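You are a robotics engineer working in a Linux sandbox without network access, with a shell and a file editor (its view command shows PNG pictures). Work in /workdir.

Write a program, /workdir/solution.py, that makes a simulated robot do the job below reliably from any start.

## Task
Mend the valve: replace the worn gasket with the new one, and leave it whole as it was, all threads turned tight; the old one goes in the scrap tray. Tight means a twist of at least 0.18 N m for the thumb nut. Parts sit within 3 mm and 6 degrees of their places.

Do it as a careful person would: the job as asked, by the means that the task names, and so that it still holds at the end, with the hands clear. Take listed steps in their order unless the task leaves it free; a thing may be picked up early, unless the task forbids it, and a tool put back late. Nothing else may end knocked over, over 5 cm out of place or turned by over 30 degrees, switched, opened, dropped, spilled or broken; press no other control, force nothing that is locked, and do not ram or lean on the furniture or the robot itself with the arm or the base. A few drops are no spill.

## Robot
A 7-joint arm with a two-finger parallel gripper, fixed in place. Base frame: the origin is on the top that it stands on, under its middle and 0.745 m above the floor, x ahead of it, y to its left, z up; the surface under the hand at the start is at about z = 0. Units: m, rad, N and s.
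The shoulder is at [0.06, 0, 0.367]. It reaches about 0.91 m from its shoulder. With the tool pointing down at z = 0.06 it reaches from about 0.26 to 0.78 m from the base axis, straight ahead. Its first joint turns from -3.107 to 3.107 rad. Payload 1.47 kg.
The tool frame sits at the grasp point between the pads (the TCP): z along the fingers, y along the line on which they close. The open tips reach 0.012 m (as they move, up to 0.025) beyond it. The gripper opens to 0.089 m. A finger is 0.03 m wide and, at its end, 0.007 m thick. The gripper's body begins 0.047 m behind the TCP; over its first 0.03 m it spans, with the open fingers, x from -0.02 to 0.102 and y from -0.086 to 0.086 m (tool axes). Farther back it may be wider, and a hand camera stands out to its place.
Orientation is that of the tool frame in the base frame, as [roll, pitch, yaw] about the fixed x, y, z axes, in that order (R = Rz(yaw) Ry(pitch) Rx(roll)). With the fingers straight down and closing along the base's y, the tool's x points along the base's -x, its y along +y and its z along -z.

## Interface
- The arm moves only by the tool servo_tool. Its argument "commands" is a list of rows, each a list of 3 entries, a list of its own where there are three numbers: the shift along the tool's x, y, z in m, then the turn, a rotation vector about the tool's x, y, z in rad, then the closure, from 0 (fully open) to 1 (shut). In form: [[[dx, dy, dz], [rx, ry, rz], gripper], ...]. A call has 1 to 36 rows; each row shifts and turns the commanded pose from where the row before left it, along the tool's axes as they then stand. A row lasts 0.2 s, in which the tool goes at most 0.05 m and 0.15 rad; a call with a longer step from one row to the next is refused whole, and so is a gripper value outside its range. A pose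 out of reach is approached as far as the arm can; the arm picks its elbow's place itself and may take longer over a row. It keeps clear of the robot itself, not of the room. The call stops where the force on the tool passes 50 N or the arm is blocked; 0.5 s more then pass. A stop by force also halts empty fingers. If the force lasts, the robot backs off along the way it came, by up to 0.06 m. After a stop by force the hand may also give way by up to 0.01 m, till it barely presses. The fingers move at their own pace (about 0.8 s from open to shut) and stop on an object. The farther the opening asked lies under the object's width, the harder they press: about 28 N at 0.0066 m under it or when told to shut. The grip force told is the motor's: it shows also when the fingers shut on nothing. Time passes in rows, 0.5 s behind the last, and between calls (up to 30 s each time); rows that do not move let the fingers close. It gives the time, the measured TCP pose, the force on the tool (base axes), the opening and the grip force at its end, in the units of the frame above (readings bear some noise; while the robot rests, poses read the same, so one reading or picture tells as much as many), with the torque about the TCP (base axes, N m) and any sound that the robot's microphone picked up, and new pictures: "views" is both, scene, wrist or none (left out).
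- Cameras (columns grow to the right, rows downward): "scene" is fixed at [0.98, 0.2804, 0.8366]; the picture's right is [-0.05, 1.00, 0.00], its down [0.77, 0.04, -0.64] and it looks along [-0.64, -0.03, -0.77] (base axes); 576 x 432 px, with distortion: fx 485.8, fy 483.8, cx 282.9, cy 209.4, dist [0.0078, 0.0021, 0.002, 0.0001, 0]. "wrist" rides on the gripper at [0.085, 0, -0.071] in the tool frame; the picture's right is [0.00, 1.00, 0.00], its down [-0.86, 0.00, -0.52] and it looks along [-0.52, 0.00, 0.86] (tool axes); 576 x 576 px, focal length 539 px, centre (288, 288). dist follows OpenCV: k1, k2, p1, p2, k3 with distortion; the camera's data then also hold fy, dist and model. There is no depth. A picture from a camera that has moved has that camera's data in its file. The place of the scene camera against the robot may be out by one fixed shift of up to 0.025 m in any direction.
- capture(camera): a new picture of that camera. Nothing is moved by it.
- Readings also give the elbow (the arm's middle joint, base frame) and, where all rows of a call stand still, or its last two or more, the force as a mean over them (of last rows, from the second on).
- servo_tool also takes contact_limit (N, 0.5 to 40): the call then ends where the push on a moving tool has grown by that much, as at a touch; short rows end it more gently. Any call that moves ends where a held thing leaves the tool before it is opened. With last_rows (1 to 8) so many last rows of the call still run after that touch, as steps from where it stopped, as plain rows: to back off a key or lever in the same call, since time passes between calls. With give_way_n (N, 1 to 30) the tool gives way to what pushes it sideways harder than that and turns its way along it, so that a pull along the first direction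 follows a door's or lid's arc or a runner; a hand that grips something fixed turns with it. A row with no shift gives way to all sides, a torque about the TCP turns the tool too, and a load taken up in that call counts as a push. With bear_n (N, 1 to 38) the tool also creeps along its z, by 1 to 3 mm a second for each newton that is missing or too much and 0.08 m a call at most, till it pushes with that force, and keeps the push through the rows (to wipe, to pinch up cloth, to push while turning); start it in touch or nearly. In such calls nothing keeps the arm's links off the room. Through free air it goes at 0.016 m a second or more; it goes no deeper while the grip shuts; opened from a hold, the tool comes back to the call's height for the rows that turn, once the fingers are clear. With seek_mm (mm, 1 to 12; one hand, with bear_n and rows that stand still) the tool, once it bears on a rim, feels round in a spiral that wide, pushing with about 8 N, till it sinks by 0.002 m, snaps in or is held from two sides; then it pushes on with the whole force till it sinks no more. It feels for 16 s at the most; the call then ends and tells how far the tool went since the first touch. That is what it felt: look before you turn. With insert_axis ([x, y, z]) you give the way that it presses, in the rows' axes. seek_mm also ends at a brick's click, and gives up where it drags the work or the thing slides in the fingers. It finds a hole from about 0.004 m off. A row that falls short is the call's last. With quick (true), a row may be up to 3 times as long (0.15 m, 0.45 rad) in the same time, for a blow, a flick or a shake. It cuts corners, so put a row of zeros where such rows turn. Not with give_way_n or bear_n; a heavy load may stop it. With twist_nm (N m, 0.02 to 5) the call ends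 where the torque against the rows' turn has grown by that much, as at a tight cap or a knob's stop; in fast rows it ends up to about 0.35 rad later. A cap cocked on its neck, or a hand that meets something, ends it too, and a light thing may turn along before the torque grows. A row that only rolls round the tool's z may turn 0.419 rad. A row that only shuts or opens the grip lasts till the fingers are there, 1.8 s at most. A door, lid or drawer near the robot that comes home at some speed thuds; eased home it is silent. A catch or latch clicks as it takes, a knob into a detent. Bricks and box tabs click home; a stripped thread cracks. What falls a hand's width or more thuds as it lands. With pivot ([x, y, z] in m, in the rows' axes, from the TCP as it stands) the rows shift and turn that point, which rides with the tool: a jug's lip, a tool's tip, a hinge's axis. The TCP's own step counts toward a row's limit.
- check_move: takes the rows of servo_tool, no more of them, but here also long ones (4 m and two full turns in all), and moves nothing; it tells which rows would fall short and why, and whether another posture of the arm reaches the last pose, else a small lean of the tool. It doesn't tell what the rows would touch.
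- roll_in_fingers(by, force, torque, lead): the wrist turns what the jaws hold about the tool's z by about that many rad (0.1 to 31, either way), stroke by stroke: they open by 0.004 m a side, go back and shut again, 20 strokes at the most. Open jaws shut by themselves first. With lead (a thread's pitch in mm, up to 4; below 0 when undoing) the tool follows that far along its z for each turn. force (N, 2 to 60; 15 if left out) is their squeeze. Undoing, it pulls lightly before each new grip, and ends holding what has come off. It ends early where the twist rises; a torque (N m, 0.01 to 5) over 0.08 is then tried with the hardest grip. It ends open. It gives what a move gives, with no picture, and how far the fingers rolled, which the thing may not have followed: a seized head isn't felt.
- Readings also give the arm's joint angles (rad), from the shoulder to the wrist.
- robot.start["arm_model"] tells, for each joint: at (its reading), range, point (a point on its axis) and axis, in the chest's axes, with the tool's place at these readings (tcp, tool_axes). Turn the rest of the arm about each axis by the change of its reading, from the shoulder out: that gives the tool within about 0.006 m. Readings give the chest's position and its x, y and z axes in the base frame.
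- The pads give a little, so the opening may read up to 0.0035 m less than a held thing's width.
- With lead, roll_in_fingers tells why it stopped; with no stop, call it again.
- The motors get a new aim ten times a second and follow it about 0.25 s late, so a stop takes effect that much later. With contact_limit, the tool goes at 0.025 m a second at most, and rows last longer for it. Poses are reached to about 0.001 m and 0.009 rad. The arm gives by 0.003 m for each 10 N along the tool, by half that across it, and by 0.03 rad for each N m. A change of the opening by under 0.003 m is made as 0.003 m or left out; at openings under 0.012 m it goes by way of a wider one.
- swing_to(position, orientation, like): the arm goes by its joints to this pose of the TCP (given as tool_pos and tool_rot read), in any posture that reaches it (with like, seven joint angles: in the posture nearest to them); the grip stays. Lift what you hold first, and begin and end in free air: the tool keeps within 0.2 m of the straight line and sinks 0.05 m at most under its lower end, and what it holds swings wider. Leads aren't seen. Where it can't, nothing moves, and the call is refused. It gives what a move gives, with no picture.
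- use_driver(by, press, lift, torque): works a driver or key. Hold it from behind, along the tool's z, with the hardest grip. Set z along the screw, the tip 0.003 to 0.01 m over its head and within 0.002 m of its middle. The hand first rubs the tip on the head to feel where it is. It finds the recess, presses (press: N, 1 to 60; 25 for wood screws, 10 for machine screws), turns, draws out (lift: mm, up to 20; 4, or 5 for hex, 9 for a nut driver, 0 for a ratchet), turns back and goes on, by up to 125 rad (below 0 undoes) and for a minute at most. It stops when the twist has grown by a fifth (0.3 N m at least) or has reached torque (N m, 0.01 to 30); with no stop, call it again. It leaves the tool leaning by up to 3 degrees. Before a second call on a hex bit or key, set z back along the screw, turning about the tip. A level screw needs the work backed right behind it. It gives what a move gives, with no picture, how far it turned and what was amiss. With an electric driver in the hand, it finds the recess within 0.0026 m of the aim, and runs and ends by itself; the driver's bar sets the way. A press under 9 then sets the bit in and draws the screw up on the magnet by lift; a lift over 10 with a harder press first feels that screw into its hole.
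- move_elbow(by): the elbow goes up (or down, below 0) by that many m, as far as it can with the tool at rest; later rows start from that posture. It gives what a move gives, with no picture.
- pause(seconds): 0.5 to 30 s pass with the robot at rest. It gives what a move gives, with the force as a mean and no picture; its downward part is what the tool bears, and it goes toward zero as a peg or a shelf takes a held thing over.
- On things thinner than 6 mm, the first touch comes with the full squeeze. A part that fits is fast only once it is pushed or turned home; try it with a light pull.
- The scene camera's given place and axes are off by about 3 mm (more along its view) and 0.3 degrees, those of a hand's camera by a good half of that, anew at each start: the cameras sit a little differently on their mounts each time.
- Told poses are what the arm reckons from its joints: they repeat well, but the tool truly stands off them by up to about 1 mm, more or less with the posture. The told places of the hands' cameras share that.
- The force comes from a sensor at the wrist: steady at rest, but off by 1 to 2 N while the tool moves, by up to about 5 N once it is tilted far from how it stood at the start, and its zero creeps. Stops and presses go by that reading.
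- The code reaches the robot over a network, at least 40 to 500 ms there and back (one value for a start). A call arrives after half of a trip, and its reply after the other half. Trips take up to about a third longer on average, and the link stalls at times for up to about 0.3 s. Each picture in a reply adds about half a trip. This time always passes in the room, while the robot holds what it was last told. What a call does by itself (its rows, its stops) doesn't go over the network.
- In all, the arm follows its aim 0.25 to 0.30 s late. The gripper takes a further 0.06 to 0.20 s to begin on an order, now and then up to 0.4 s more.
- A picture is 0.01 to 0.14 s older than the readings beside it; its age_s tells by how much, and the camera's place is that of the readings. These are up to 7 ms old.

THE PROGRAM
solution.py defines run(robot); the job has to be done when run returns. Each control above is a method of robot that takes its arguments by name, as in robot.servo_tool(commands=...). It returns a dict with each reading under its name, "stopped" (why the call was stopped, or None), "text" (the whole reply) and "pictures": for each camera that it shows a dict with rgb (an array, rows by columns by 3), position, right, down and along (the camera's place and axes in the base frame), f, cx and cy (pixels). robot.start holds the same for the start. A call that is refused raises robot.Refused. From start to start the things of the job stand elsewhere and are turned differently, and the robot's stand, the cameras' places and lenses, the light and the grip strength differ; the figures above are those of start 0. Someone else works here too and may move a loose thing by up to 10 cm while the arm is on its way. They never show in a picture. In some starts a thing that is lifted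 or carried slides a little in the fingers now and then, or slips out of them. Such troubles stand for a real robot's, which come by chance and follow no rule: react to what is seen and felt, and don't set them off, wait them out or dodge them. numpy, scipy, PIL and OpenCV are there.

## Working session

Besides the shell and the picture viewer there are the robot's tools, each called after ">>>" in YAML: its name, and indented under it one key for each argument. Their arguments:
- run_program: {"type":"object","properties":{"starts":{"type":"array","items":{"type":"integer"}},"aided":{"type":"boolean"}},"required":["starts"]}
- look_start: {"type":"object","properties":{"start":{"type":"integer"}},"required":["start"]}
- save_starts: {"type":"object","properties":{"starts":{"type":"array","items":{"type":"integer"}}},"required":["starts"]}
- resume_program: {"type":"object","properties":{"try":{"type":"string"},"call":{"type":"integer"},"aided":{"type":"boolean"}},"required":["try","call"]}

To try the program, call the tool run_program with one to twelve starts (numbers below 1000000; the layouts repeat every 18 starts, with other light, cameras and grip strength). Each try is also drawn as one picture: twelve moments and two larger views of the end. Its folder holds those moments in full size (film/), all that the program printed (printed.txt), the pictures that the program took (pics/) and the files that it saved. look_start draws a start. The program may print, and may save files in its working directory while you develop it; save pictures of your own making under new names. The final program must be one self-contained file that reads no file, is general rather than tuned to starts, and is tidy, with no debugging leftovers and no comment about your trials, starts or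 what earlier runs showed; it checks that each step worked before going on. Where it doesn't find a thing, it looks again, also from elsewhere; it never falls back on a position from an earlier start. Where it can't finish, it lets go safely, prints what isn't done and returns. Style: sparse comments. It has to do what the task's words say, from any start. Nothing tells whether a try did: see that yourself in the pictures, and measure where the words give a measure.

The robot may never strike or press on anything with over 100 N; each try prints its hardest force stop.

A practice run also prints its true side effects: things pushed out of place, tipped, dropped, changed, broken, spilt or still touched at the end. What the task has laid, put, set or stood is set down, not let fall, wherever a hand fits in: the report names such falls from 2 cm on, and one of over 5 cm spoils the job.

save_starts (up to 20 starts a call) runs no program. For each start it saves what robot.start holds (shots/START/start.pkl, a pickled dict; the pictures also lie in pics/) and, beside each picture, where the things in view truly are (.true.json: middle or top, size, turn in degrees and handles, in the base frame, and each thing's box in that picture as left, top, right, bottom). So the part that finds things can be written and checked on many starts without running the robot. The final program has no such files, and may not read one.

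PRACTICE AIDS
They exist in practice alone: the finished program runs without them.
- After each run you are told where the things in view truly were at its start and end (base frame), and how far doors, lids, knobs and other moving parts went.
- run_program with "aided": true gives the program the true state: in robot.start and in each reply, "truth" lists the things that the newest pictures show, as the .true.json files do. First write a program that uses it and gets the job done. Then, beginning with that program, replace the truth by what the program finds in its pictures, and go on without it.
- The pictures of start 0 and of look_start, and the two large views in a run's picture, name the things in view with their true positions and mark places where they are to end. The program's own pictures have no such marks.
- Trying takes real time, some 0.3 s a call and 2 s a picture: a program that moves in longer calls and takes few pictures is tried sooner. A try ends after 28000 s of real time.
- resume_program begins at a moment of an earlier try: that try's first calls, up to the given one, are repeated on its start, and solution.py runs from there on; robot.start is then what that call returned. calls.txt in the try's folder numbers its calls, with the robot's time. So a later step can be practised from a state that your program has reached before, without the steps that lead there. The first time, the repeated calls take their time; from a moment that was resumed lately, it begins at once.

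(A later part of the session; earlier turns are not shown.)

```bash
cd /workdir && cat mk.sh && wc -l src/*.py log.py dev.py && cat src/a_base.py src/b_look.py
```

```text
#!/bin/sh
cd /workdir
if [ "$1" = final ]; then cat src/*.py > solution.py; else cat src/*.py log.py $1 > solution.py; fi
python3 -m py_compile solution.py && wc -l solution.py
   83 src/a_base.py
   96 src/b_look.py
  194 src/c_fit.py
  158 src/d_parts.py
  147 src/e_arm.py
   90 src/f_bench.py
  376 src/g_job.py
   75 log.py
   48 dev.py
 1267 total
"""Replaces the gasket of a six-way valve."""
from collections import namedtuple
from contextlib import suppress
from dataclasses import dataclass
from functools import cached_property
from itertools import combinations, product

import cv2
import numpy as np
from scipy import ndimage
from scipy.optimize import least_squares
from scipy.spatial.transform import Rotation

PI = np.pi
UP = np.array([0.0, 0.0, 1.0])
SHOULDER = np.array([0.06, 0.0, 0.0])
FULL_OPEN = 0.0888
LENS = np.array([0.085, 0.0, -0.071])
LENS_AXIS = np.array([-0.517, 0.0, 0.856])


class Stuck(Exception):
    """A step cannot be finished."""


def wrap(angle, period=2 * PI):
    return (angle + period / 2) % period - period / 2


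def polar(radius, angle, z=0.0):
    return np.stack(np.broadcast_arrays(radius * np.cos(angle), radius * np.sin(angle), z), -1)


def frame(pos=(0, 0, 0), turn=(0, 0, 0)):
    T = np.eye(4)
    T[:3, :3] = Rotation.from_rotvec(turn).as_matrix()
    T[:3, 3] = pos
    return T


def level(pos, yaw=0.0):
    return frame(pos, (0, 0, yaw))


def hand_at(pos, yaw, tilt=0.0):
    """Fingers down, the camera's side towards yaw; tilt swings the tips to that side."""
    return level(pos, yaw) @ frame(turn=(PI, 0, 0)) @ frame(turn=(0, tilt, 0))


def raised(T, dz):
    return frame(dz * UP) @ T


def inv(T):
    return np.linalg.inv(T)


def apply(T, points):
    return points @ T[:3, :3].T + T[:3, 3]


def turn_of(T):
    return Rotation.from_matrix(T[:3, :3]).as_rotvec()


def yaw_of(T):
    return np.arctan2(T[1, 0] - T[0, 1], T[0, 0] + T[1, 1])


def heading_of(T):
    return np.arctan2(T[0, 1], -T[1, 1])


def lean_of(T):
    return np.arccos(np.clip(T[2, 2], -1, 1))


def apart(a, b):
    return np.hypot(a[0] - b[0], a[1] - b[1])


def tip_reach(opening):
    return np.interp(opening, [0.026, 0.036, 0.045, 0.06, FULL_OPEN], [0.025, 0.0245, 0.0235, 0.021, 0.0125])


# Boxes round a finger: half width, inner and outer face from the pad, end from the tip.
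FINGER = [(0.0155, -0.0002, 0.0085, 0.0), (0.011, 0.005, 0.015, -0.017), (0.014, 0.005, 0.032, -0.042)]


def ramp(value, low, high):
    return np.clip((value - low) / (high - low), 0, 1)


def blobs(mask, least):
    count, _, stats, middles = cv2.connectedComponentsWithStats(mask.astype(np.uint8))
    return [middles[k] for k in np.argsort(-stats[:, 4]) if k and stats[k, 4] >= least]


def sample(image, uv):
    uv = uv.astype(np.float32)
    return cv2.remap(image, uv[..., 0], uv[..., 1], cv2.INTER_LINEAR, borderMode=cv2.BORDER_REPLICATE)


class Picture:
    def __init__(self, data, hand=None, opening=None):
        self.rgb = np.asarray(data['rgb'], np.uint8)
        self.told = np.eye(4)
        self.told[:3] = np.array([data['right'], data['down'], data['along'], data['position']]).T
        self.eye = self.told
        self.focal = np.array([data['f'], data.get('fy', data['f'])])
        self.centre = np.array([data['cx'], data['cy']])
        self.size = np.array(self.rgb.shape[1::-1])
        self.hand, self.opening = hand, opening
        self.balance = np.ones(3, np.float32)
        self.colours = {}
        if np.any(data.get('dist', 0)):
            K = np.array([[self.focal[0], 0, self.centre[0]], [0, self.focal[1], self.centre[1]], [0, 0, 1]])
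            self.rgb = cv2.undistort(self.rgb, K, np.array(data['dist'], float))
        self.smooth = cv2.GaussianBlur(self.rgb.astype(np.float32), (0, 0), 0.8)

    def project(self, points):
        q = (points - self.eye[:3, 3]) @ self.eye[:3, :3]
        return q[..., :2] / np.maximum(q[..., 2:], 1e-3) * self.focal + self.centre - 0.5

    def rays(self, uv):
        flat = (np.asarray(uv) + 0.5 - self.centre) / self.focal
        return flat @ self.eye[:3, :2].T + self.eye[:3, 2]

    def unproject(self, uv, z):
        ray = self.rays(uv)
        return self.eye[:3, 3] + ray * (z - self.eye[2, 3]) / np.minimum(ray[..., 2:], -1e-3)

    def pixel(self, image, uv, default=0):
        ij = np.rint(uv).astype(int)
        inside = np.all((ij >= 0) & (ij < self.size), -1)
        ij[~inside] = 0
        return np.where(inside, image[ij[..., 1], ij[..., 0]], default)

    def read(self, image, points, default=0):
        return self.pixel(image, self.project(points), default)

    @cached_property
    def clear(self):
        """The pixels that are off the border and not covered by the fingers."""
        mask = np.zeros(self.rgb.shape[:2], np.uint8)
        mask[4:-4, 4:-4] = 1
        if self.hand is not None:
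            tip = tip_reach(self.opening)
            for side in (-1, 1):
                for half, near, far, end in FINGER:
                    corners = list(product((-half, half), side * (self.opening / 2 + np.array([near, far])),
                                           (tip + end, tip - 0.065)))
                    uv = self.project(apply(self.hand, np.array(corners)))
                    cv2.fillConvexPoly(mask, cv2.convexHull(np.rint(uv).astype(np.int32)), 0)
        return mask > 0

    def colour(self, name):
        if name not in self.colours:
            self.colours[name] = colour_map(name, cv2.split(self.smooth * self.balance)).astype(np.float32)
        return self.colours[name]


def excess(a, b, rgb):
    return (a - b) / (np.maximum.reduce(rgb) + 12)


def colour_map(name, rgb):
    """Rises by about 1 from other things to a thing of that colour."""
    r, g, b = rgb
    if name == 'yellow':
        return 2 * ramp(excess(np.minimum(2 * g - r, r), b, rgb), 0.04, 0.38)
    if name == 'blue':
        return 2 * ramp(excess(b, np.maximum(r, g), rgb), 0.03, 0.39)
    if name == 'dark':
        return -np.log(r + g + b + 30) / 0.5
    if name in ('white', 'grey'):
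        return np.log(b + 10) / 0.35
    warm, sunny = ramp(excess(r, g, rgb), 0.22, 0.36), ramp(excess(g, b, rgb), 0.11, 0.19)
    return warm * (sunny if name == 'orange' else 1 - sunny)
```

```bash
cd /workdir && cat src/c_fit.py src/d_parts.py
```

```text
PLAN_CELL = 0.003


class Solid:
    """A tube (size: its radius) or a box (size: its half sides), upright in its frame."""

    def __init__(self, colour, low, high, size, hole=0.0, at=np.eye(4)):
        self.colour, self.low, self.high, self.size, self.hole, self.at = colour, low, high, size, hole, at
        self.round = np.isscalar(size)

    def moved(self, T):
        return Solid(self.colour, self.low, self.high, self.size, self.hole, T @ self.at)

    @cached_property
    def rims(self):
        if self.round:
            return [circle(r, z) for r in (self.size, self.hole) if r for z in (self.low, self.high)]
        x, y = self.size
        corners = np.array(list(product((-x, x), (-y, y), (self.low, self.high))))
        return [segment(a, b) for a, b in combinations(corners, 2) if np.sum(a != b) == 1]

    def edges(self, eye):
        """Points on the lines that may show as edges from there, and the lines' directions."""
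        lines = list(self.rims)
        x, y, _ = apply(inv(self.at), eye)
        if self.round and np.hypot(x, y) > self.size:
            for angle in np.arctan2(y, x) + np.array([-1, 1]) * np.arccos(self.size / np.hypot(x, y)):
                lines.append(segment(polar(self.size, angle, self.low), polar(self.size, angle, self.high)))
        points, along = (np.concatenate(a) for a in zip(*lines))
        return apply(self.at, points), along @ self.at[:3, :3].T

    def depth(self, eye, rays):
        start, rays = apply(inv(self.at), eye), rays @ self.at[:3, :3] + 1e-12
        spans = [np.sort((np.array([self.low, self.high]) - start[2]) / rays[:, 2:], 1).T]
        if self.round:
            spans.append(chord(start, rays, self.size))
        else:
            spans += [np.sort((np.array([-h, h]) - start[k]) / rays[:, k:k + 1], 1).T for k, h in enumerate(self.size)]
        enter, leave = np.max([s[0] for s in spans], 0), np.min([s[1] for s in spans], 0)
        if self.hole:
            a, b = chord(start, rays, self.hole)
            enter = np.where((a < enter) & (enter < b), b, enter)
        return np.where((enter < leave) & (enter > 0), enter, np.inf)


def circle(radius, z):
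    angles = np.linspace(0, 2 * PI, int(2 * PI * radius / 0.002), endpoint=False)
    return polar(radius, angles, z), polar(1.0, angles + PI / 2)


def segment(a, b):
    length = np.linalg.norm(b - a)
    share = (np.arange(int(length / 0.002) + 1) + 0.5) / (int(length / 0.002) + 1)
    return a + share[:, None] * (b - a), np.tile((b - a) / length, (len(share), 1))


def chord(start, rays, radius):
    square = np.sum(rays[:, :2] ** 2, 1)
    middle = -rays[:, :2] @ start[:2] / square
    half = np.sqrt(np.maximum(middle ** 2 - (start[:2] @ start[:2] - radius ** 2) / square, 0))
    return middle - half, middle + half


def outline(picture, solids, T):
    """The visible colour borders: points in the model's frame, outward image normals and colours."""
    eye = apply(inv(T), picture.eye[:3, 3])
    edges = [s.edges(eye) for s in solids if s.colour]
    points, along = (np.concatenate(a) for a in zip(*edges))
    own = np.repeat([s.colour for s in solids if s.colour], [len(e[0]) for e in edges])
    uv = picture.project(apply(T, points))
    normal = (picture.project(apply(T, points + 1e-4 * along)) - uv)[:, ::-1] * [1, -1]
    normal /= np.linalg.norm(normal, axis=1, keepdims=True) + 1e-12
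    distance = (apply(T, points) - picture.eye[:3, 3]) @ picture.eye[:3, 2]
    names = np.array([s.colour for s in solids] + [''])
    inside = []
    for side in (-0.3, 0.3):
        rays = picture.rays(uv + side * normal) @ T[:3, :3]
        depths = np.array([s.depth(eye, rays) for s in solids] + [distance + 1])
        inside.append((names[depths.argmin(0)] == own, depths.min(0) - distance))
    (same_a, gap_a), (same_b, gap_b) = inside
    keep = (same_a != same_b) & (np.abs(np.where(same_a, gap_a, gap_b)) < 0.004) & (np.minimum(gap_a, gap_b) > -0.004)
    keep &= picture.pixel(picture.clear, uv, False)
    return points[keep], (normal * np.where(same_a, 1, -1)[:, None])[keep], own[keep]


def colour_along(picture, colours, uv):
    """Each colour's map at that colour's rows of uv."""
    values = np.zeros(uv.shape[:-1], np.float32)
    for name in set(colours):
        values[colours == name] = sample(picture.colour(name), uv[colours == name])
    return values


def match_edges(picture, solids, T, reach):
    """For each point of the outline, the nearby edge in the picture and how sure it is."""
    points, normal, colours = outline(picture, solids, T)
    if not len(points):
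        return points, normal, normal, np.zeros(0)
    steps = np.arange(-reach - 2, reach + 2.1, 0.5)
    uv = picture.project(apply(T, points))
    lines = uv[:, None] + steps[:, None] * normal[:, None]
    shade, rgb = colour_along(picture, colours, lines), sample(picture.smooth, lines)
    sure = np.clip(shade[:, :-8] - shade[:, 8:], 0, 1)
    slope = np.linalg.norm(rgb[:, 2:] - rgb[:, :-2], axis=-1)
    best = np.argmax(np.sqrt(slope[:, 3:-3]) * sure * np.exp(-0.5 * (steps[4:-4] / reach) ** 2), 1)
    rows = np.arange(len(points))
    a, b, c = (slope[rows, best + k] for k in (2, 3, 4))
    offset = steps[best + 4] + np.clip(0.25 * (a - c) / np.minimum(a - 2 * b + c, -1e-3), -0.5, 0.5)
    return points, normal, uv + offset[:, None] * normal, sure[rows, best]


Fit = namedtuple('Fit', 'quality pose')


def shifted(guess, about, change):
    return about @ frame(change[:3], change[3:]) @ inv(about) @ guess


def fit(picture, solids, guess, spread, about, x):
    """Draws the outline onto the picture's edges, from x spreads away from the guess."""
    def misses(x):
        return np.sum((picture.project(apply(shifted(guess, about, x * spread), points)) - found) * normal, 1)

    for reach in (7, 7, 5, 4, 3, 2, 2):
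        points, normal, found, sure = match_edges(picture, solids, shifted(guess, about, x * spread), reach)
        if sure.sum() < 8:
            return Fit(0.0, guess)
        miss = misses(x)
        J = np.stack([(misses(x + 0.01 * step) - miss) / 0.01 for step in np.eye(6)], 1)
        change = np.zeros(6)
        for tolerance in np.geomspace(reach, max(reach / 4, 0.9), 4):
            weight = sure / (1 + ((miss + J @ change) / tolerance) ** 2) ** 2 * 60 / len(sure)
            change = -np.linalg.solve(J.T * weight @ J + np.eye(6), J.T * weight @ miss + x)
        x = x + change
    return Fit(np.sum(sure * (np.abs(misses(x)) < 1.5)) / max(len(sure), 25), shifted(guess, about, x * spread))


def rate(picture, solids, guess, about, changes):
    """How well the colours agree with the outline for each small change of the guess."""
    points, normal, colours = outline(picture, solids, guess)
    if len(points) < 15:
        return np.full(len(changes), -1.0)
    some = np.linspace(0, len(points) - 1, min(len(points), 140)).astype(int)
    local = apply(inv(about) @ guess, points[some])
    moved = np.einsum('kij,nj->nki', Rotation.from_rotvec(changes[:, 3:]).as_matrix(), local) + changes[:, :3]
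    uv = picture.project(apply(about, moved))
    width = np.clip(0.0015 * picture.focal[0] / np.linalg.norm(guess[:3, 3] - picture.eye[:3, 3]), 1.5, 5)
    inner, outer = (colour_along(picture, colours[some], uv + s * normal[some, None]) for s in (-width, width))
    return np.clip(inner - outer, -0.3, 1).mean(0)


def locate(picture, solids, guesses, spread, about=None):
    """The best fit near any of the guesses, which may be off by spread along and round the axes of about."""
    spread, random, starts = np.array(spread, float), np.random.default_rng(0), []
    for guess in guesses * max(4 // len(guesses), 1):
        axes = level(guess[:3, 3]) if about is None else about
        x = random.normal(size=(500, 6)) * (spread > 0)
        score = rate(picture, solids, guess, axes, x * spread)
        starts.append((score.max(), guess, axes, x[score.argmax()]))
    starts.sort(key=lambda start: -start[0])
    return max((fit(picture, solids, guess, spread, axes, x) for _, guess, axes, x in starts[:4]),
               key=lambda found: found.quality)


def plan_view(picture, z):
    """A grid on the plane at z, its pixels in the picture, and which of them show."""
    steps = np.arange(-0.5, 0.5, PLAN_CELL)
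    x, y = np.meshgrid(steps, steps, indexing='ij')
    grid = picture.unproject(picture.centre, z) + np.stack([x, y, 0 * x], -1)
    uv = picture.project(grid)
    return grid, uv, picture.pixel(picture.clear, uv, False).astype(np.float32)


def stencil(radius):
    half = int(radius / PLAN_CELL) + 4
    return PLAN_CELL * np.mgrid[-half:half + 1, -half:half + 1]


def likely_places(picture, colour, z, inner, outer, count):
    """Where on the plane at z the picture shows a ring or disc of that colour."""
    grid, uv, seen = plan_view(picture, z)
    shade = sample(picture.colour(colour), uv) * seen
    r = np.hypot(*stencil(outer))
    ring = (inner <= r) & (r <= outer)
    means = []
    for kernel in (ring, ~ring & (inner - 0.009 < r) & (r < outer + 0.009)):
        kernel = (kernel / kernel.sum()).astype(np.float32)
        share = cv2.filter2D(seen, -1, kernel)
        means.append(np.where(share > 0.55, cv2.filter2D(shade, -1, kernel) / np.maximum(share, 0.1), np.nan))
    response = np.nan_to_num(means[0] - means[1])
    peaks = (response > 0.15) & (response == ndimage.maximum_filter(response, 9))
    return grid[peaks][np.argsort(-response[peaks])[:count]]


STUD_ANGLES = np.radians([90, 210, 330])
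STUD_CIRCLE = 0.076
SPOKE_ANGLES = np.radians(90 + 72 * np.arange(5))


def placed(solids, T):
    return [s.moved(T) for s in solids]


def spread_round(angles, solids):
    return [s for a in angles for s in placed(solids, level((0, 0, 0), a))]


def gasket_shape(colour):
    spoke = Solid(colour, 0, 0.009, (0.017, 0.0035), at=frame((0.028, 0, 0)))
    return [Solid(colour, 0, 0.009, 0.05, 0.043), Solid(colour, 0, 0.009, 0.013, 0.0048),
            *spread_round(SPOKE_ANGLES, [spoke])]


NUT = [Solid('yellow', 0, 0.007, 0.008), Solid('yellow', 0.007, 0.019, 0.013)]
HANDLE = [Solid('blue', 0.0005, 0.035, 0.015), Solid('blue', 0.0206, 0.0345, (0.0398, 0.0091)),
          Solid('blue', 0.0236, 0.033, (0.0415, 0.0091)), Solid('blue', 0.0236, 0.033, (0.0398, 0.0105))]
LID = [Solid('dark', 0, 0.0078, 0.0602), Solid('dark', 0.0078, 0.04, 0.023),
       *spread_round(STUD_ANGLES, [Solid('dark', 0, 0.0065, 0.012, at=frame((STUD_CIRCLE, 0, 0))),
                                   Solid('dark', 0, 0.0065, (0.006, 0.0103), at=frame((0.064, 0, 0)))]),
       *spread_round(np.radians(range(30, 360, 60)),
                     [Solid('white', 0, 0.0002, (0.0092, 0.0016), at=frame((0.044, 0, 0.014), (0, 0.375, 0)))])]
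ROTOR = [Solid('grey', 0.0005, 0.0085, 0.05), Solid('white', 0.0115, 0.0117, 0.0477),
         Solid('', 0.012, 0.039, 0.0185), Solid('', 0.039, 0.085, 0.0095)]
BODY = [Solid('', 0, 0.08, 0.06, 0.0525)]
GASKET_Z, ROTOR_Z, LID_Z, NUT_Z, HANDLE_Z = 0.054, 0.063, 0.08, 0.086, 0.128
VALVE = [*placed(LID, frame(LID_Z * UP)), *placed(HANDLE, frame(HANDLE_Z * UP)),
         *spread_round(STUD_ANGLES, placed(NUT, frame((STUD_CIRCLE, 0, NUT_Z))))]


def spot_valve(picture):
    """A rough pose of the whole valve from its handle and nuts."""
    blue, yellow = ramp(picture.colour('blue'), 1.25, 2), cv2.GaussianBlur(ramp(picture.colour('yellow'), 0.9, 1.6), (0, 0), 2)
    steps = np.arange(-0.018, 0.0181, 0.003)
    dx, dy, yaw = (a.ravel() for a in np.meshgrid(steps, steps, np.radians(np.arange(0, 360, 4))))
    best = Fit(0.0, None)
    for uv in blobs(blue > 0.5, 60)[:8]:
        middle = picture.unproject(uv, 0.154) * [1, 1, 0] + np.stack([dx, dy, 0 * dx], -1)
        nuts = picture.read(yellow, middle[:, None] + polar(STUD_CIRCLE, yaw[:, None] + STUD_ANGLES, 0.1))
        bar = picture.read(blue, middle[:, None] + polar(np.linspace(-0.036, 0.036, 7), yaw[:, None], 0.158))
        lid = picture.read(np.maximum(yellow, blue), middle[:, None] + polar(0.05, yaw[:, None] + STUD_ANGLES, 0.09))
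        score = nuts.mean(1) * bar.mean(1) * (1 - 0.3 * lid.mean(1))
        k = score.argmax()
        if score[k] > best.quality:
            best = Fit(score[k], level(middle[k], yaw[k]))
    return best


def spot_tray(picture):
    """The orange tray; the quality is the share of it that shows."""
    grid, uv, seen = plan_view(picture, 0.018)
    orange, red = (sample(picture.colour(name), uv) for name in ('orange', 'red'))
    votes = seen * (2 * orange + red - 1)
    x, y = stencil(0.1)
    best = Fit(0.0, None)
    for yaw in np.radians(np.arange(0, 90, 6)):
        along, across = x * np.cos(yaw) + y * np.sin(yaw), y * np.cos(yaw) - x * np.sin(yaw)
        square = (np.maximum(abs(along), abs(across)) < 0.073).astype(np.float32)
        score = cv2.filter2D(votes, -1, square / square.sum(), borderType=cv2.BORDER_CONSTANT)
        if score.max() > best.quality:
            best = Fit(score.max(), level(grid.reshape(-1, 3)[score.argmax()] * [1, 1, 0], yaw))
    return best


def calibrate(sightings):
    """The valve's pose and the hand camera's error, from (picture, pose seen, its accuracy) at several headings."""
    marks = np.vstack([polar(0.06, STUD_ANGLES, 0.095), [(0, 0, 0.16)]])
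    first = sightings[-1][1] * 1
    first[2, 3] = 0

    def unknowns(x):
        return first @ level(x[:3], x[3]), frame(x[4:7], x[7:])

    def misses(x):
        valve, lens = unknowns(x)
        seen = [(apply(p.told @ lens @ inv(p.eye) @ T, marks) - apply(valve, marks)).ravel() / (2 * accuracy)
                for p, T, accuracy in sightings]
        return np.concatenate([*seen, x[2:3] / 0.0003, x[4:7] / 0.002, x[7:] / 0.003])

    return unknowns(least_squares(misses, np.zeros(10), x_scale=0.001).x)


def rib_turn(picture, T):
    """By how much the rotor's six ribs stand turned from where T has them."""
    angles = np.radians(np.arange(0, 360, 0.5))
    points = apply(T, polar(np.linspace(0.026, 0.044, 12)[:, None], angles, 0.013))
    uv = picture.project(points)
    grey = sample(picture.smooth, uv).sum(-1)
    busy = np.abs(np.roll(grey, 1, 1) - np.roll(grey, -1, 1))
    hidden = np.min([s.moved(T).depth(picture.eye[:3, 3], picture.rays(uv).reshape(-1, 3)) for s in ROTOR[2:]], 0)
    seen = picture.pixel(picture.clear, uv, False) & np.isinf(hidden).reshape(grey.shape)
    seen = ndimage.minimum_filter1d(seen, 9, mode='wrap')
    folded = [a.reshape(-1, 120).sum(0) for a in (np.sqrt(busy) * seen, seen)]
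    profile = ndimage.gaussian_filter1d(folded[0] / np.maximum(folded[1], 1), 6, mode='wrap')
    return wrap(angles[profile.argmax()], PI / 3)


@dataclass(eq=False)
class Part:
    """A loose thing: its shape, how it is gripped, and where it is believed to be."""
    name: str
    solids: list
    radius: float
    height: float
    ring: tuple  # height, inner and outer radius of what shows from above
    fold: int  # how many turns of it look alike, 0 if all do
    grips: list
    width: float
    opening: float
    lead: float  # how far above its seat it first meets the valve
    pose: np.ndarray = None
    home: np.ndarray = None
    parking: np.ndarray = None
    held: np.ndarray = None  # its pose in the hand
    habit: np.ndarray = None  # the grip by which it was taken off

    def turned_like(self, T, other):
        """Of the poses that look the same as T, the one turned most like the other."""
        turn = yaw_of(inv(T) @ other)
        return T @ level((0, 0, 0), turn - wrap(turn, 2 * PI / self.fold) if self.fold else turn)

    def hunt(self, picture, floor=0.0, taken=()):
        """Looks all over the picture for the thing, standing upright."""
        z, inner, outer = self.ring
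        places = likely_places(picture, self.solids[0].colour, floor + z, inner, outer, 5)
        yaws = np.arange(0, 2 * PI / self.fold, 0.2) if self.fold in (2, 3, 5) else [0.0]
        slack = max(0.004, self.height / 6)
        fits = [locate(picture, self.solids, [level((x, y, floor), a) for a in yaws], (slack, slack, 0.001, 0, 0, 0.1))
                for x, y, _ in places if all(apart((x, y), other) > 0.02 for other in taken)]
        return max(fits, key=lambda found: found.quality, default=Fit(0.0, None))


def turns(count):
    return [level((0, 0, 0), 2 * PI * k / count) for k in range(count)]


def from_above(z, count=24):
    return [T @ hand_at(z * UP, 0.0) for T in turns(count)]


def make_parts():
    """The handle, the nuts, the lid, the rotor, the worn gasket and the new one."""
    corner = hand_at(polar(0.032, SPOKE_ANGLES[0], 0.0022), SPOKE_ANGLES[0] + PI, 0.44)
    by_a_spoke = [T @ corner @ frame((0.015, 0, -0.025)) for T in turns(5)]
    return (Part('handle', HANDLE, 0.042, 0.035, (0.03, 0, 0.014), 2, from_above(0.042, 2), 0.03, 0.048, 0.021),
            [Part('thumb nut', NUT, 0.013, 0.019, (0.015, 0, 0.013), 0, from_above(0.034), 0.025, 0.038, 0.006)
             for _ in STUD_ANGLES],
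            Part('lid', LID, 0.088, 0.04, (0.01, 0, 0.06), 3, from_above(0.05), 0.046, 0.062, 0.05),
            Part('rotor', ROTOR, 0.05, 0.085, (0.01, 0.02, 0.05), 6, from_above(0.087), 0.018, 0.036, 0.018),
            *(Part(name, gasket_shape(colour), 0.05, 0.009, (0.006, 0.043, 0.05), 5, by_a_spoke, 0.007, 0.016, 0.027)
              for name, colour in (('worn gasket', 'red'), ('new gasket', 'dark'))))
```

```bash
cd /workdir && cat src/e_arm.py src/f_bench.py
```

```text
class Dropped(Stuck):
    """What the hand held has left it."""


class Cramped(Stuck):
    """The arm cannot get there in its present posture."""


def azimuth(T):
    return np.arctan2(T[1, 3], T[0, 3] - SHOULDER[0])


def coordinates(T):
    """Bearing, distance, height, heading off the bearing, and lean."""
    lean = turn_of(inv(hand_at(T[:3, 3], heading_of(T))) @ T)
    return np.array([azimuth(T), apart(T[:3, 3], SHOULDER), T[2, 3], wrap(heading_of(T) - azimuth(T)), *lean])


def from_coordinates(c):
    return hand_at(SHOULDER + polar(c[1], c[0], c[2]), c[0] + c[3]) @ frame(turn=c[4:])


def way(start, goal, step):
    """Poses that ease from start to goal, round the robot and never through the wrist's end stop."""
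    a, b = coordinates(start), coordinates(goal)
    b[0] = a[0] + wrap(b[0] - a[0])
    d = b - a
    length = np.linalg.norm([d[0] * max(a[1], b[1]), d[1], d[2]])
    count = int(1.35 * max(length / step, (abs(d[0] + d[3]) + np.linalg.norm(d[4:])) / 0.14)) + 1
    t = np.linspace(0, 1, count + 1)[1:]
    return [from_coordinates(a + d * share) for share in 0.4 * t + 0.3 * (1 - np.cos(PI * t))]


def row(start, goal, opening):
    step = inv(start) @ goal
    return [step[:3, 3].tolist(), turn_of(step).tolist(), float(np.clip(1 - opening / FULL_OPEN, 0, 1))]


class Arm:
    """Moves the hand and keeps track of the commanded pose, from which all rows count."""

    def __init__(self, robot):
        self.robot = robot
        self.now = robot.start
        self.aim, self.readings = self.pose, 1
        self.opening = self.width
        self.holding = 0.0
        self.lens = np.eye(4)
        self.balance = np.ones(3, np.float32)

    @property
    def pose(self):
        T = frame(self.now['tool_pos'])
        T[:3, :3] = Rotation.from_euler('xyz', self.now['tool_rot']).as_matrix()
        return T

    @property
    def width(self):
        return self.now['gripper_width']

    @property
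    def push(self):
        return self.now['force'][2]

    @property
    def twist(self):
        return self.now['wrist_torque'][2]

    @property
    def twisted(self):
        return abs(self.now['joint angles'][2]) > 1.5

    def follow(self, poses, **guards):
        """Passes through the poses; tells whether nothing stopped it."""
        for first in range(0, len(poses), 36):
            some = [self.aim, *poses[first:first + 36]]
            self.now = self.robot.servo_tool(commands=[row(a, b, self.opening) for a, b in zip(some, some[1:])], **guards)
            self.aim, short = some[-1], 'out of reach' in self.now['text']
            if short or self.now['stopped'] or 'bear_n' in guards:
                self.aim, self.readings = self.pose, 0
            if self.width < self.holding - 0.004:
                self.holding = 0.0
                raise Dropped('it slipped out of the fingers')
            if short:
                raise Cramped('a pose is out of reach')
            if self.now['stopped']:
                return False
        return True

    def trim(self):
        """In free air the readings scatter round the commanded pose."""
        self.readings = min(self.readings + 1, 4)
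        error = inv(self.aim) @ self.pose
        self.aim = self.aim @ frame(error[:3, 3] / self.readings, turn_of(error) / self.readings)

    def move(self, goal, step=0.04):
        if not self.follow(way(self.aim, goal, step) + [goal]):
            raise Stuck('the arm was stopped on its way')
        self.trim()

    def glide(self, goal, limit, step=0.0015):
        """Goes straight up or down to the goal, but ends at a touch; tells whether it got there."""
        height = self.aim[2, 3] - goal[2, 3]
        poses = [raised(goal, z) for z in np.linspace(height, 0, int(abs(height) / step) + 2)]
        readings = self.readings
        if self.follow(poses, contact_limit=limit):
            return True
        self.aim, self.readings = raised(goal, self.pose[2, 3] - goal[2, 3]), min(readings, 2)
        return False

    def roll(self, angle, pitch=0.0, step=0.41, start=None, **guards):
        """Opens or shuts as set, then turns clockwise about the fingers' axis, sinking as on a thread."""
        start = self.aim if start is None else start
        angles = np.linspace(0, angle, int(abs(angle) / step) + 2)
        return self.follow([self.aim] + [start @ level(pitch * a / (2 * PI) * UP, a) for a in angles], **guards)

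    def roll_room(self):
        """How far the hand can roll anticlockwise and clockwise."""
        off, joint = coordinates(self.aim)[3], self.now['joint angles'][6]
        return min(2.3 - off, 2.6 + joint), min(2.3 + off, 2.6 - joint)

    def set_fingers(self, opening):
        self.opening, self.holding = opening, 0.0
        self.follow([self.aim])

    def untwist(self, station):
        """Takes up the plain elbow-up posture at a pose high in free air."""
        with suppress(Cramped):
            self.move(raised(self.aim, max(station[2, 3] - self.aim[2, 3], 0)))
        with suppress(Cramped):
            self.move(station)
        bearing = float(azimuth(station))
        like = [bearing, 0, 0, 1.9, 0, 1.2, float(wrap(bearing - heading_of(station)))]
        angles = Rotation.from_matrix(station[:3, :3]).as_euler('xyz')
        with suppress(self.robot.Refused):
            self.now = self.robot.swing_to(position=station[:3, 3].tolist(), orientation=angles.tolist(), like=like)
        self.aim, self.readings = self.pose, 1

    def picture(self, camera='wrist'):
        data = self.robot.capture(camera=camera)['pictures'][camera]
        if camera != 'wrist':
            return Picture(data)
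        picture = Picture(data, self.pose, self.width)
        picture.eye, picture.balance = picture.told @ self.lens, self.balance
        return picture


WOOD = np.array([1.0, 0.8, 0.57])
CELL = 0.005
# Low points of the hand in the tool frame: finger roots, body, camera, the box on its back, and wrist.
HAND = np.array([*product((-0.02, 0.02), (-0.05, 0.05), [-0.02]), *product((-0.02, 0.04), (-0.07, 0, 0.07), [-0.047]),
                 *product([0.105], (-0.045, 0, 0.045), [-0.047]), *product([-0.085], (-0.04, 0.04), [-0.08]),
                 *product([-0.05], (-0.04, 0.04), (-0.16, -0.25))])
STAND = [(np.array([0.1, y, 0.0]), 0.072, 0.105) for y in (-0.075, 0.005, 0.085, 0.165)]


def wood_colour(pictures, valve):
    """The colour of the bench round the valve, with green at 1."""
    ring = apply(valve, polar(np.array([[0.11], [0.125], [0.14]]), np.linspace(0, 2 * PI, 90)).reshape(-1, 3))
    rgb = np.vstack([sample(p.smooth, p.project(ring)[None])[0][p.read(p.clear, ring, False)] for p in pictures]) + 1
    rgb = rgb[(rgb[:, 0] > 1.2 * rgb[:, 2]) & (rgb[:, 0] < 250)]
    return np.median(rgb / rgb[:, 1:2], 0)


def wooden(picture):
    r, g, b = cv2.split(cv2.GaussianBlur(picture.smooth, (0, 0), 1.5) * picture.balance / WOOD.astype(np.float32) + 1)
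    glare = ramp(picture.smooth[..., 0], 235, 255)
    return (np.abs(np.log(r / g) + 0.02 * glare) < 0.085) & (np.abs(np.log(b / g) - 0.02) < 0.13) & (g > 45)


def fingertips(opening):
    return np.array(list(product((-0.015, 0.015), (-opening / 2 - 0.01, opening / 2 + 0.01), [0.025])))


def strain(hand):
    """A measure of how awkward a pose of the hand is for the arm; above 1 it is hardly in reach."""
    wrist = apply(hand, np.array([0, 0, -0.247]))
    reach = np.hypot(apart(wrist, SHOULDER), wrist[2] - 0.367)
    off = abs(wrap(heading_of(hand) - azimuth(hand)))
    return ramp(0.34 - reach, 0, 0.2) * 2 + ramp(reach, 0.6, 0.8) * 2 + 0.1 * off + ramp(off, 2.0, 3.0) * 2


class Bench:
    """Where the bench top is bare, and what stands on it."""

    def __init__(self, valve, pictures, known):
        self.origin = valve[:3, 3] * [1, 1, 0] - [0.6, 0.6, 0]
        steps = np.arange(0, 1.2, CELL)
        x, y = np.meshgrid(steps, steps, indexing='ij')
        self.grid = self.origin + np.stack([x, y, 0 * x], -1)
        votes = np.zeros(x.shape)
        for picture in pictures:
            eye = picture.eye[:3, 3]
            behind = Solid('', 0, 0.125, 0.1, at=valve).depth(eye, (self.grid - eye).reshape(-1, 3)).reshape(x.shape) < 1
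            seen = picture.read(picture.clear, self.grid, False)
            votes += np.where(picture.read(wooden(picture), self.grid, False), 1.0, -0.9 * ~behind) * seen
        top = votes > 0
        for middle, radius, _ in known:
            top |= np.linalg.norm(self.grid[..., :2] - middle[:2], axis=-1) < radius + 0.012
        top = ndimage.binary_opening(ndimage.binary_closing(top), iterations=2)
        labels, _ = ndimage.label(top)
        top = labels == labels[len(steps) // 2, len(steps) // 2]
        self.margin = CELL * (ndimage.distance_transform_edt(top) - ndimage.distance_transform_edt(~top))

    def inland(self, points):
        """How far the points lie from the bench's edge and from things unknown."""
        ij = np.clip(np.rint((points - self.origin)[..., :2] / CELL), 0, len(self.margin) - 1).astype(int)
        return self.margin[ij[..., 0], ij[..., 1]]

    def gap(self, points, things):
        """The room round the points; things are (middle, radius, top)."""
        room = self.inland(points) + points[..., 2] / 4
        for middle, radius, top in things:
            beside = np.linalg.norm(points[..., :2] - middle[:2], axis=-1) - radius
            room = np.minimum(room, np.maximum(beside, points[..., 2] - top))
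        return room

    def parking(self, part, start, things):
        """A bare place for the part, with room for the hand there and on the way from start."""
        places = self.grid[::2, ::2].reshape(-1, 3)
        reach = np.linalg.norm((places - SHOULDER)[:, :2], axis=1)
        places = places[(self.inland(places) > part.radius) & (reach > 0.27) & (reach < 0.68)]
        if not len(places):
            raise Stuck(f'there is no room to set the {part.name} down')
        bearing = np.arctan2(places[:, 1], places[:, 0] - SHOULDER[0])
        radius = max(part.radius, part.opening / 2 + 0.012)
        room = self.gap(places, things) - radius
        lane = self.inland(places[:, None] + np.linspace(0, 0.8, 9)[:, None] * (start - places)[:, None]).min(1)
        low = apply(part.grips[0], HAND)
        headings = bearing[:, None, None] + np.linspace(-1.8, 1.8, 9)[:, None] + np.arctan2(low[:, 1], low[:, 0])
        hand = self.gap(places[:, None, None] + polar(np.hypot(low[:, 0], low[:, 1]), headings, low[:, 2]), things)
        worth = (np.minimum(room, 0.03) + 3 * np.minimum(room - 0.012, 0) + 0.5 * np.minimum(lane - radius, 0.06)
                 + 3 * np.minimum(hand.min(2).max(1) - 0.015, 0) - 0.07 * np.linalg.norm((places - start)[:, :2], axis=1)
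                 - 0.1 * np.maximum(0.38 - np.linalg.norm((places - SHOULDER)[:, :2], axis=1), 0))
        return places[worth.argmax()]
```

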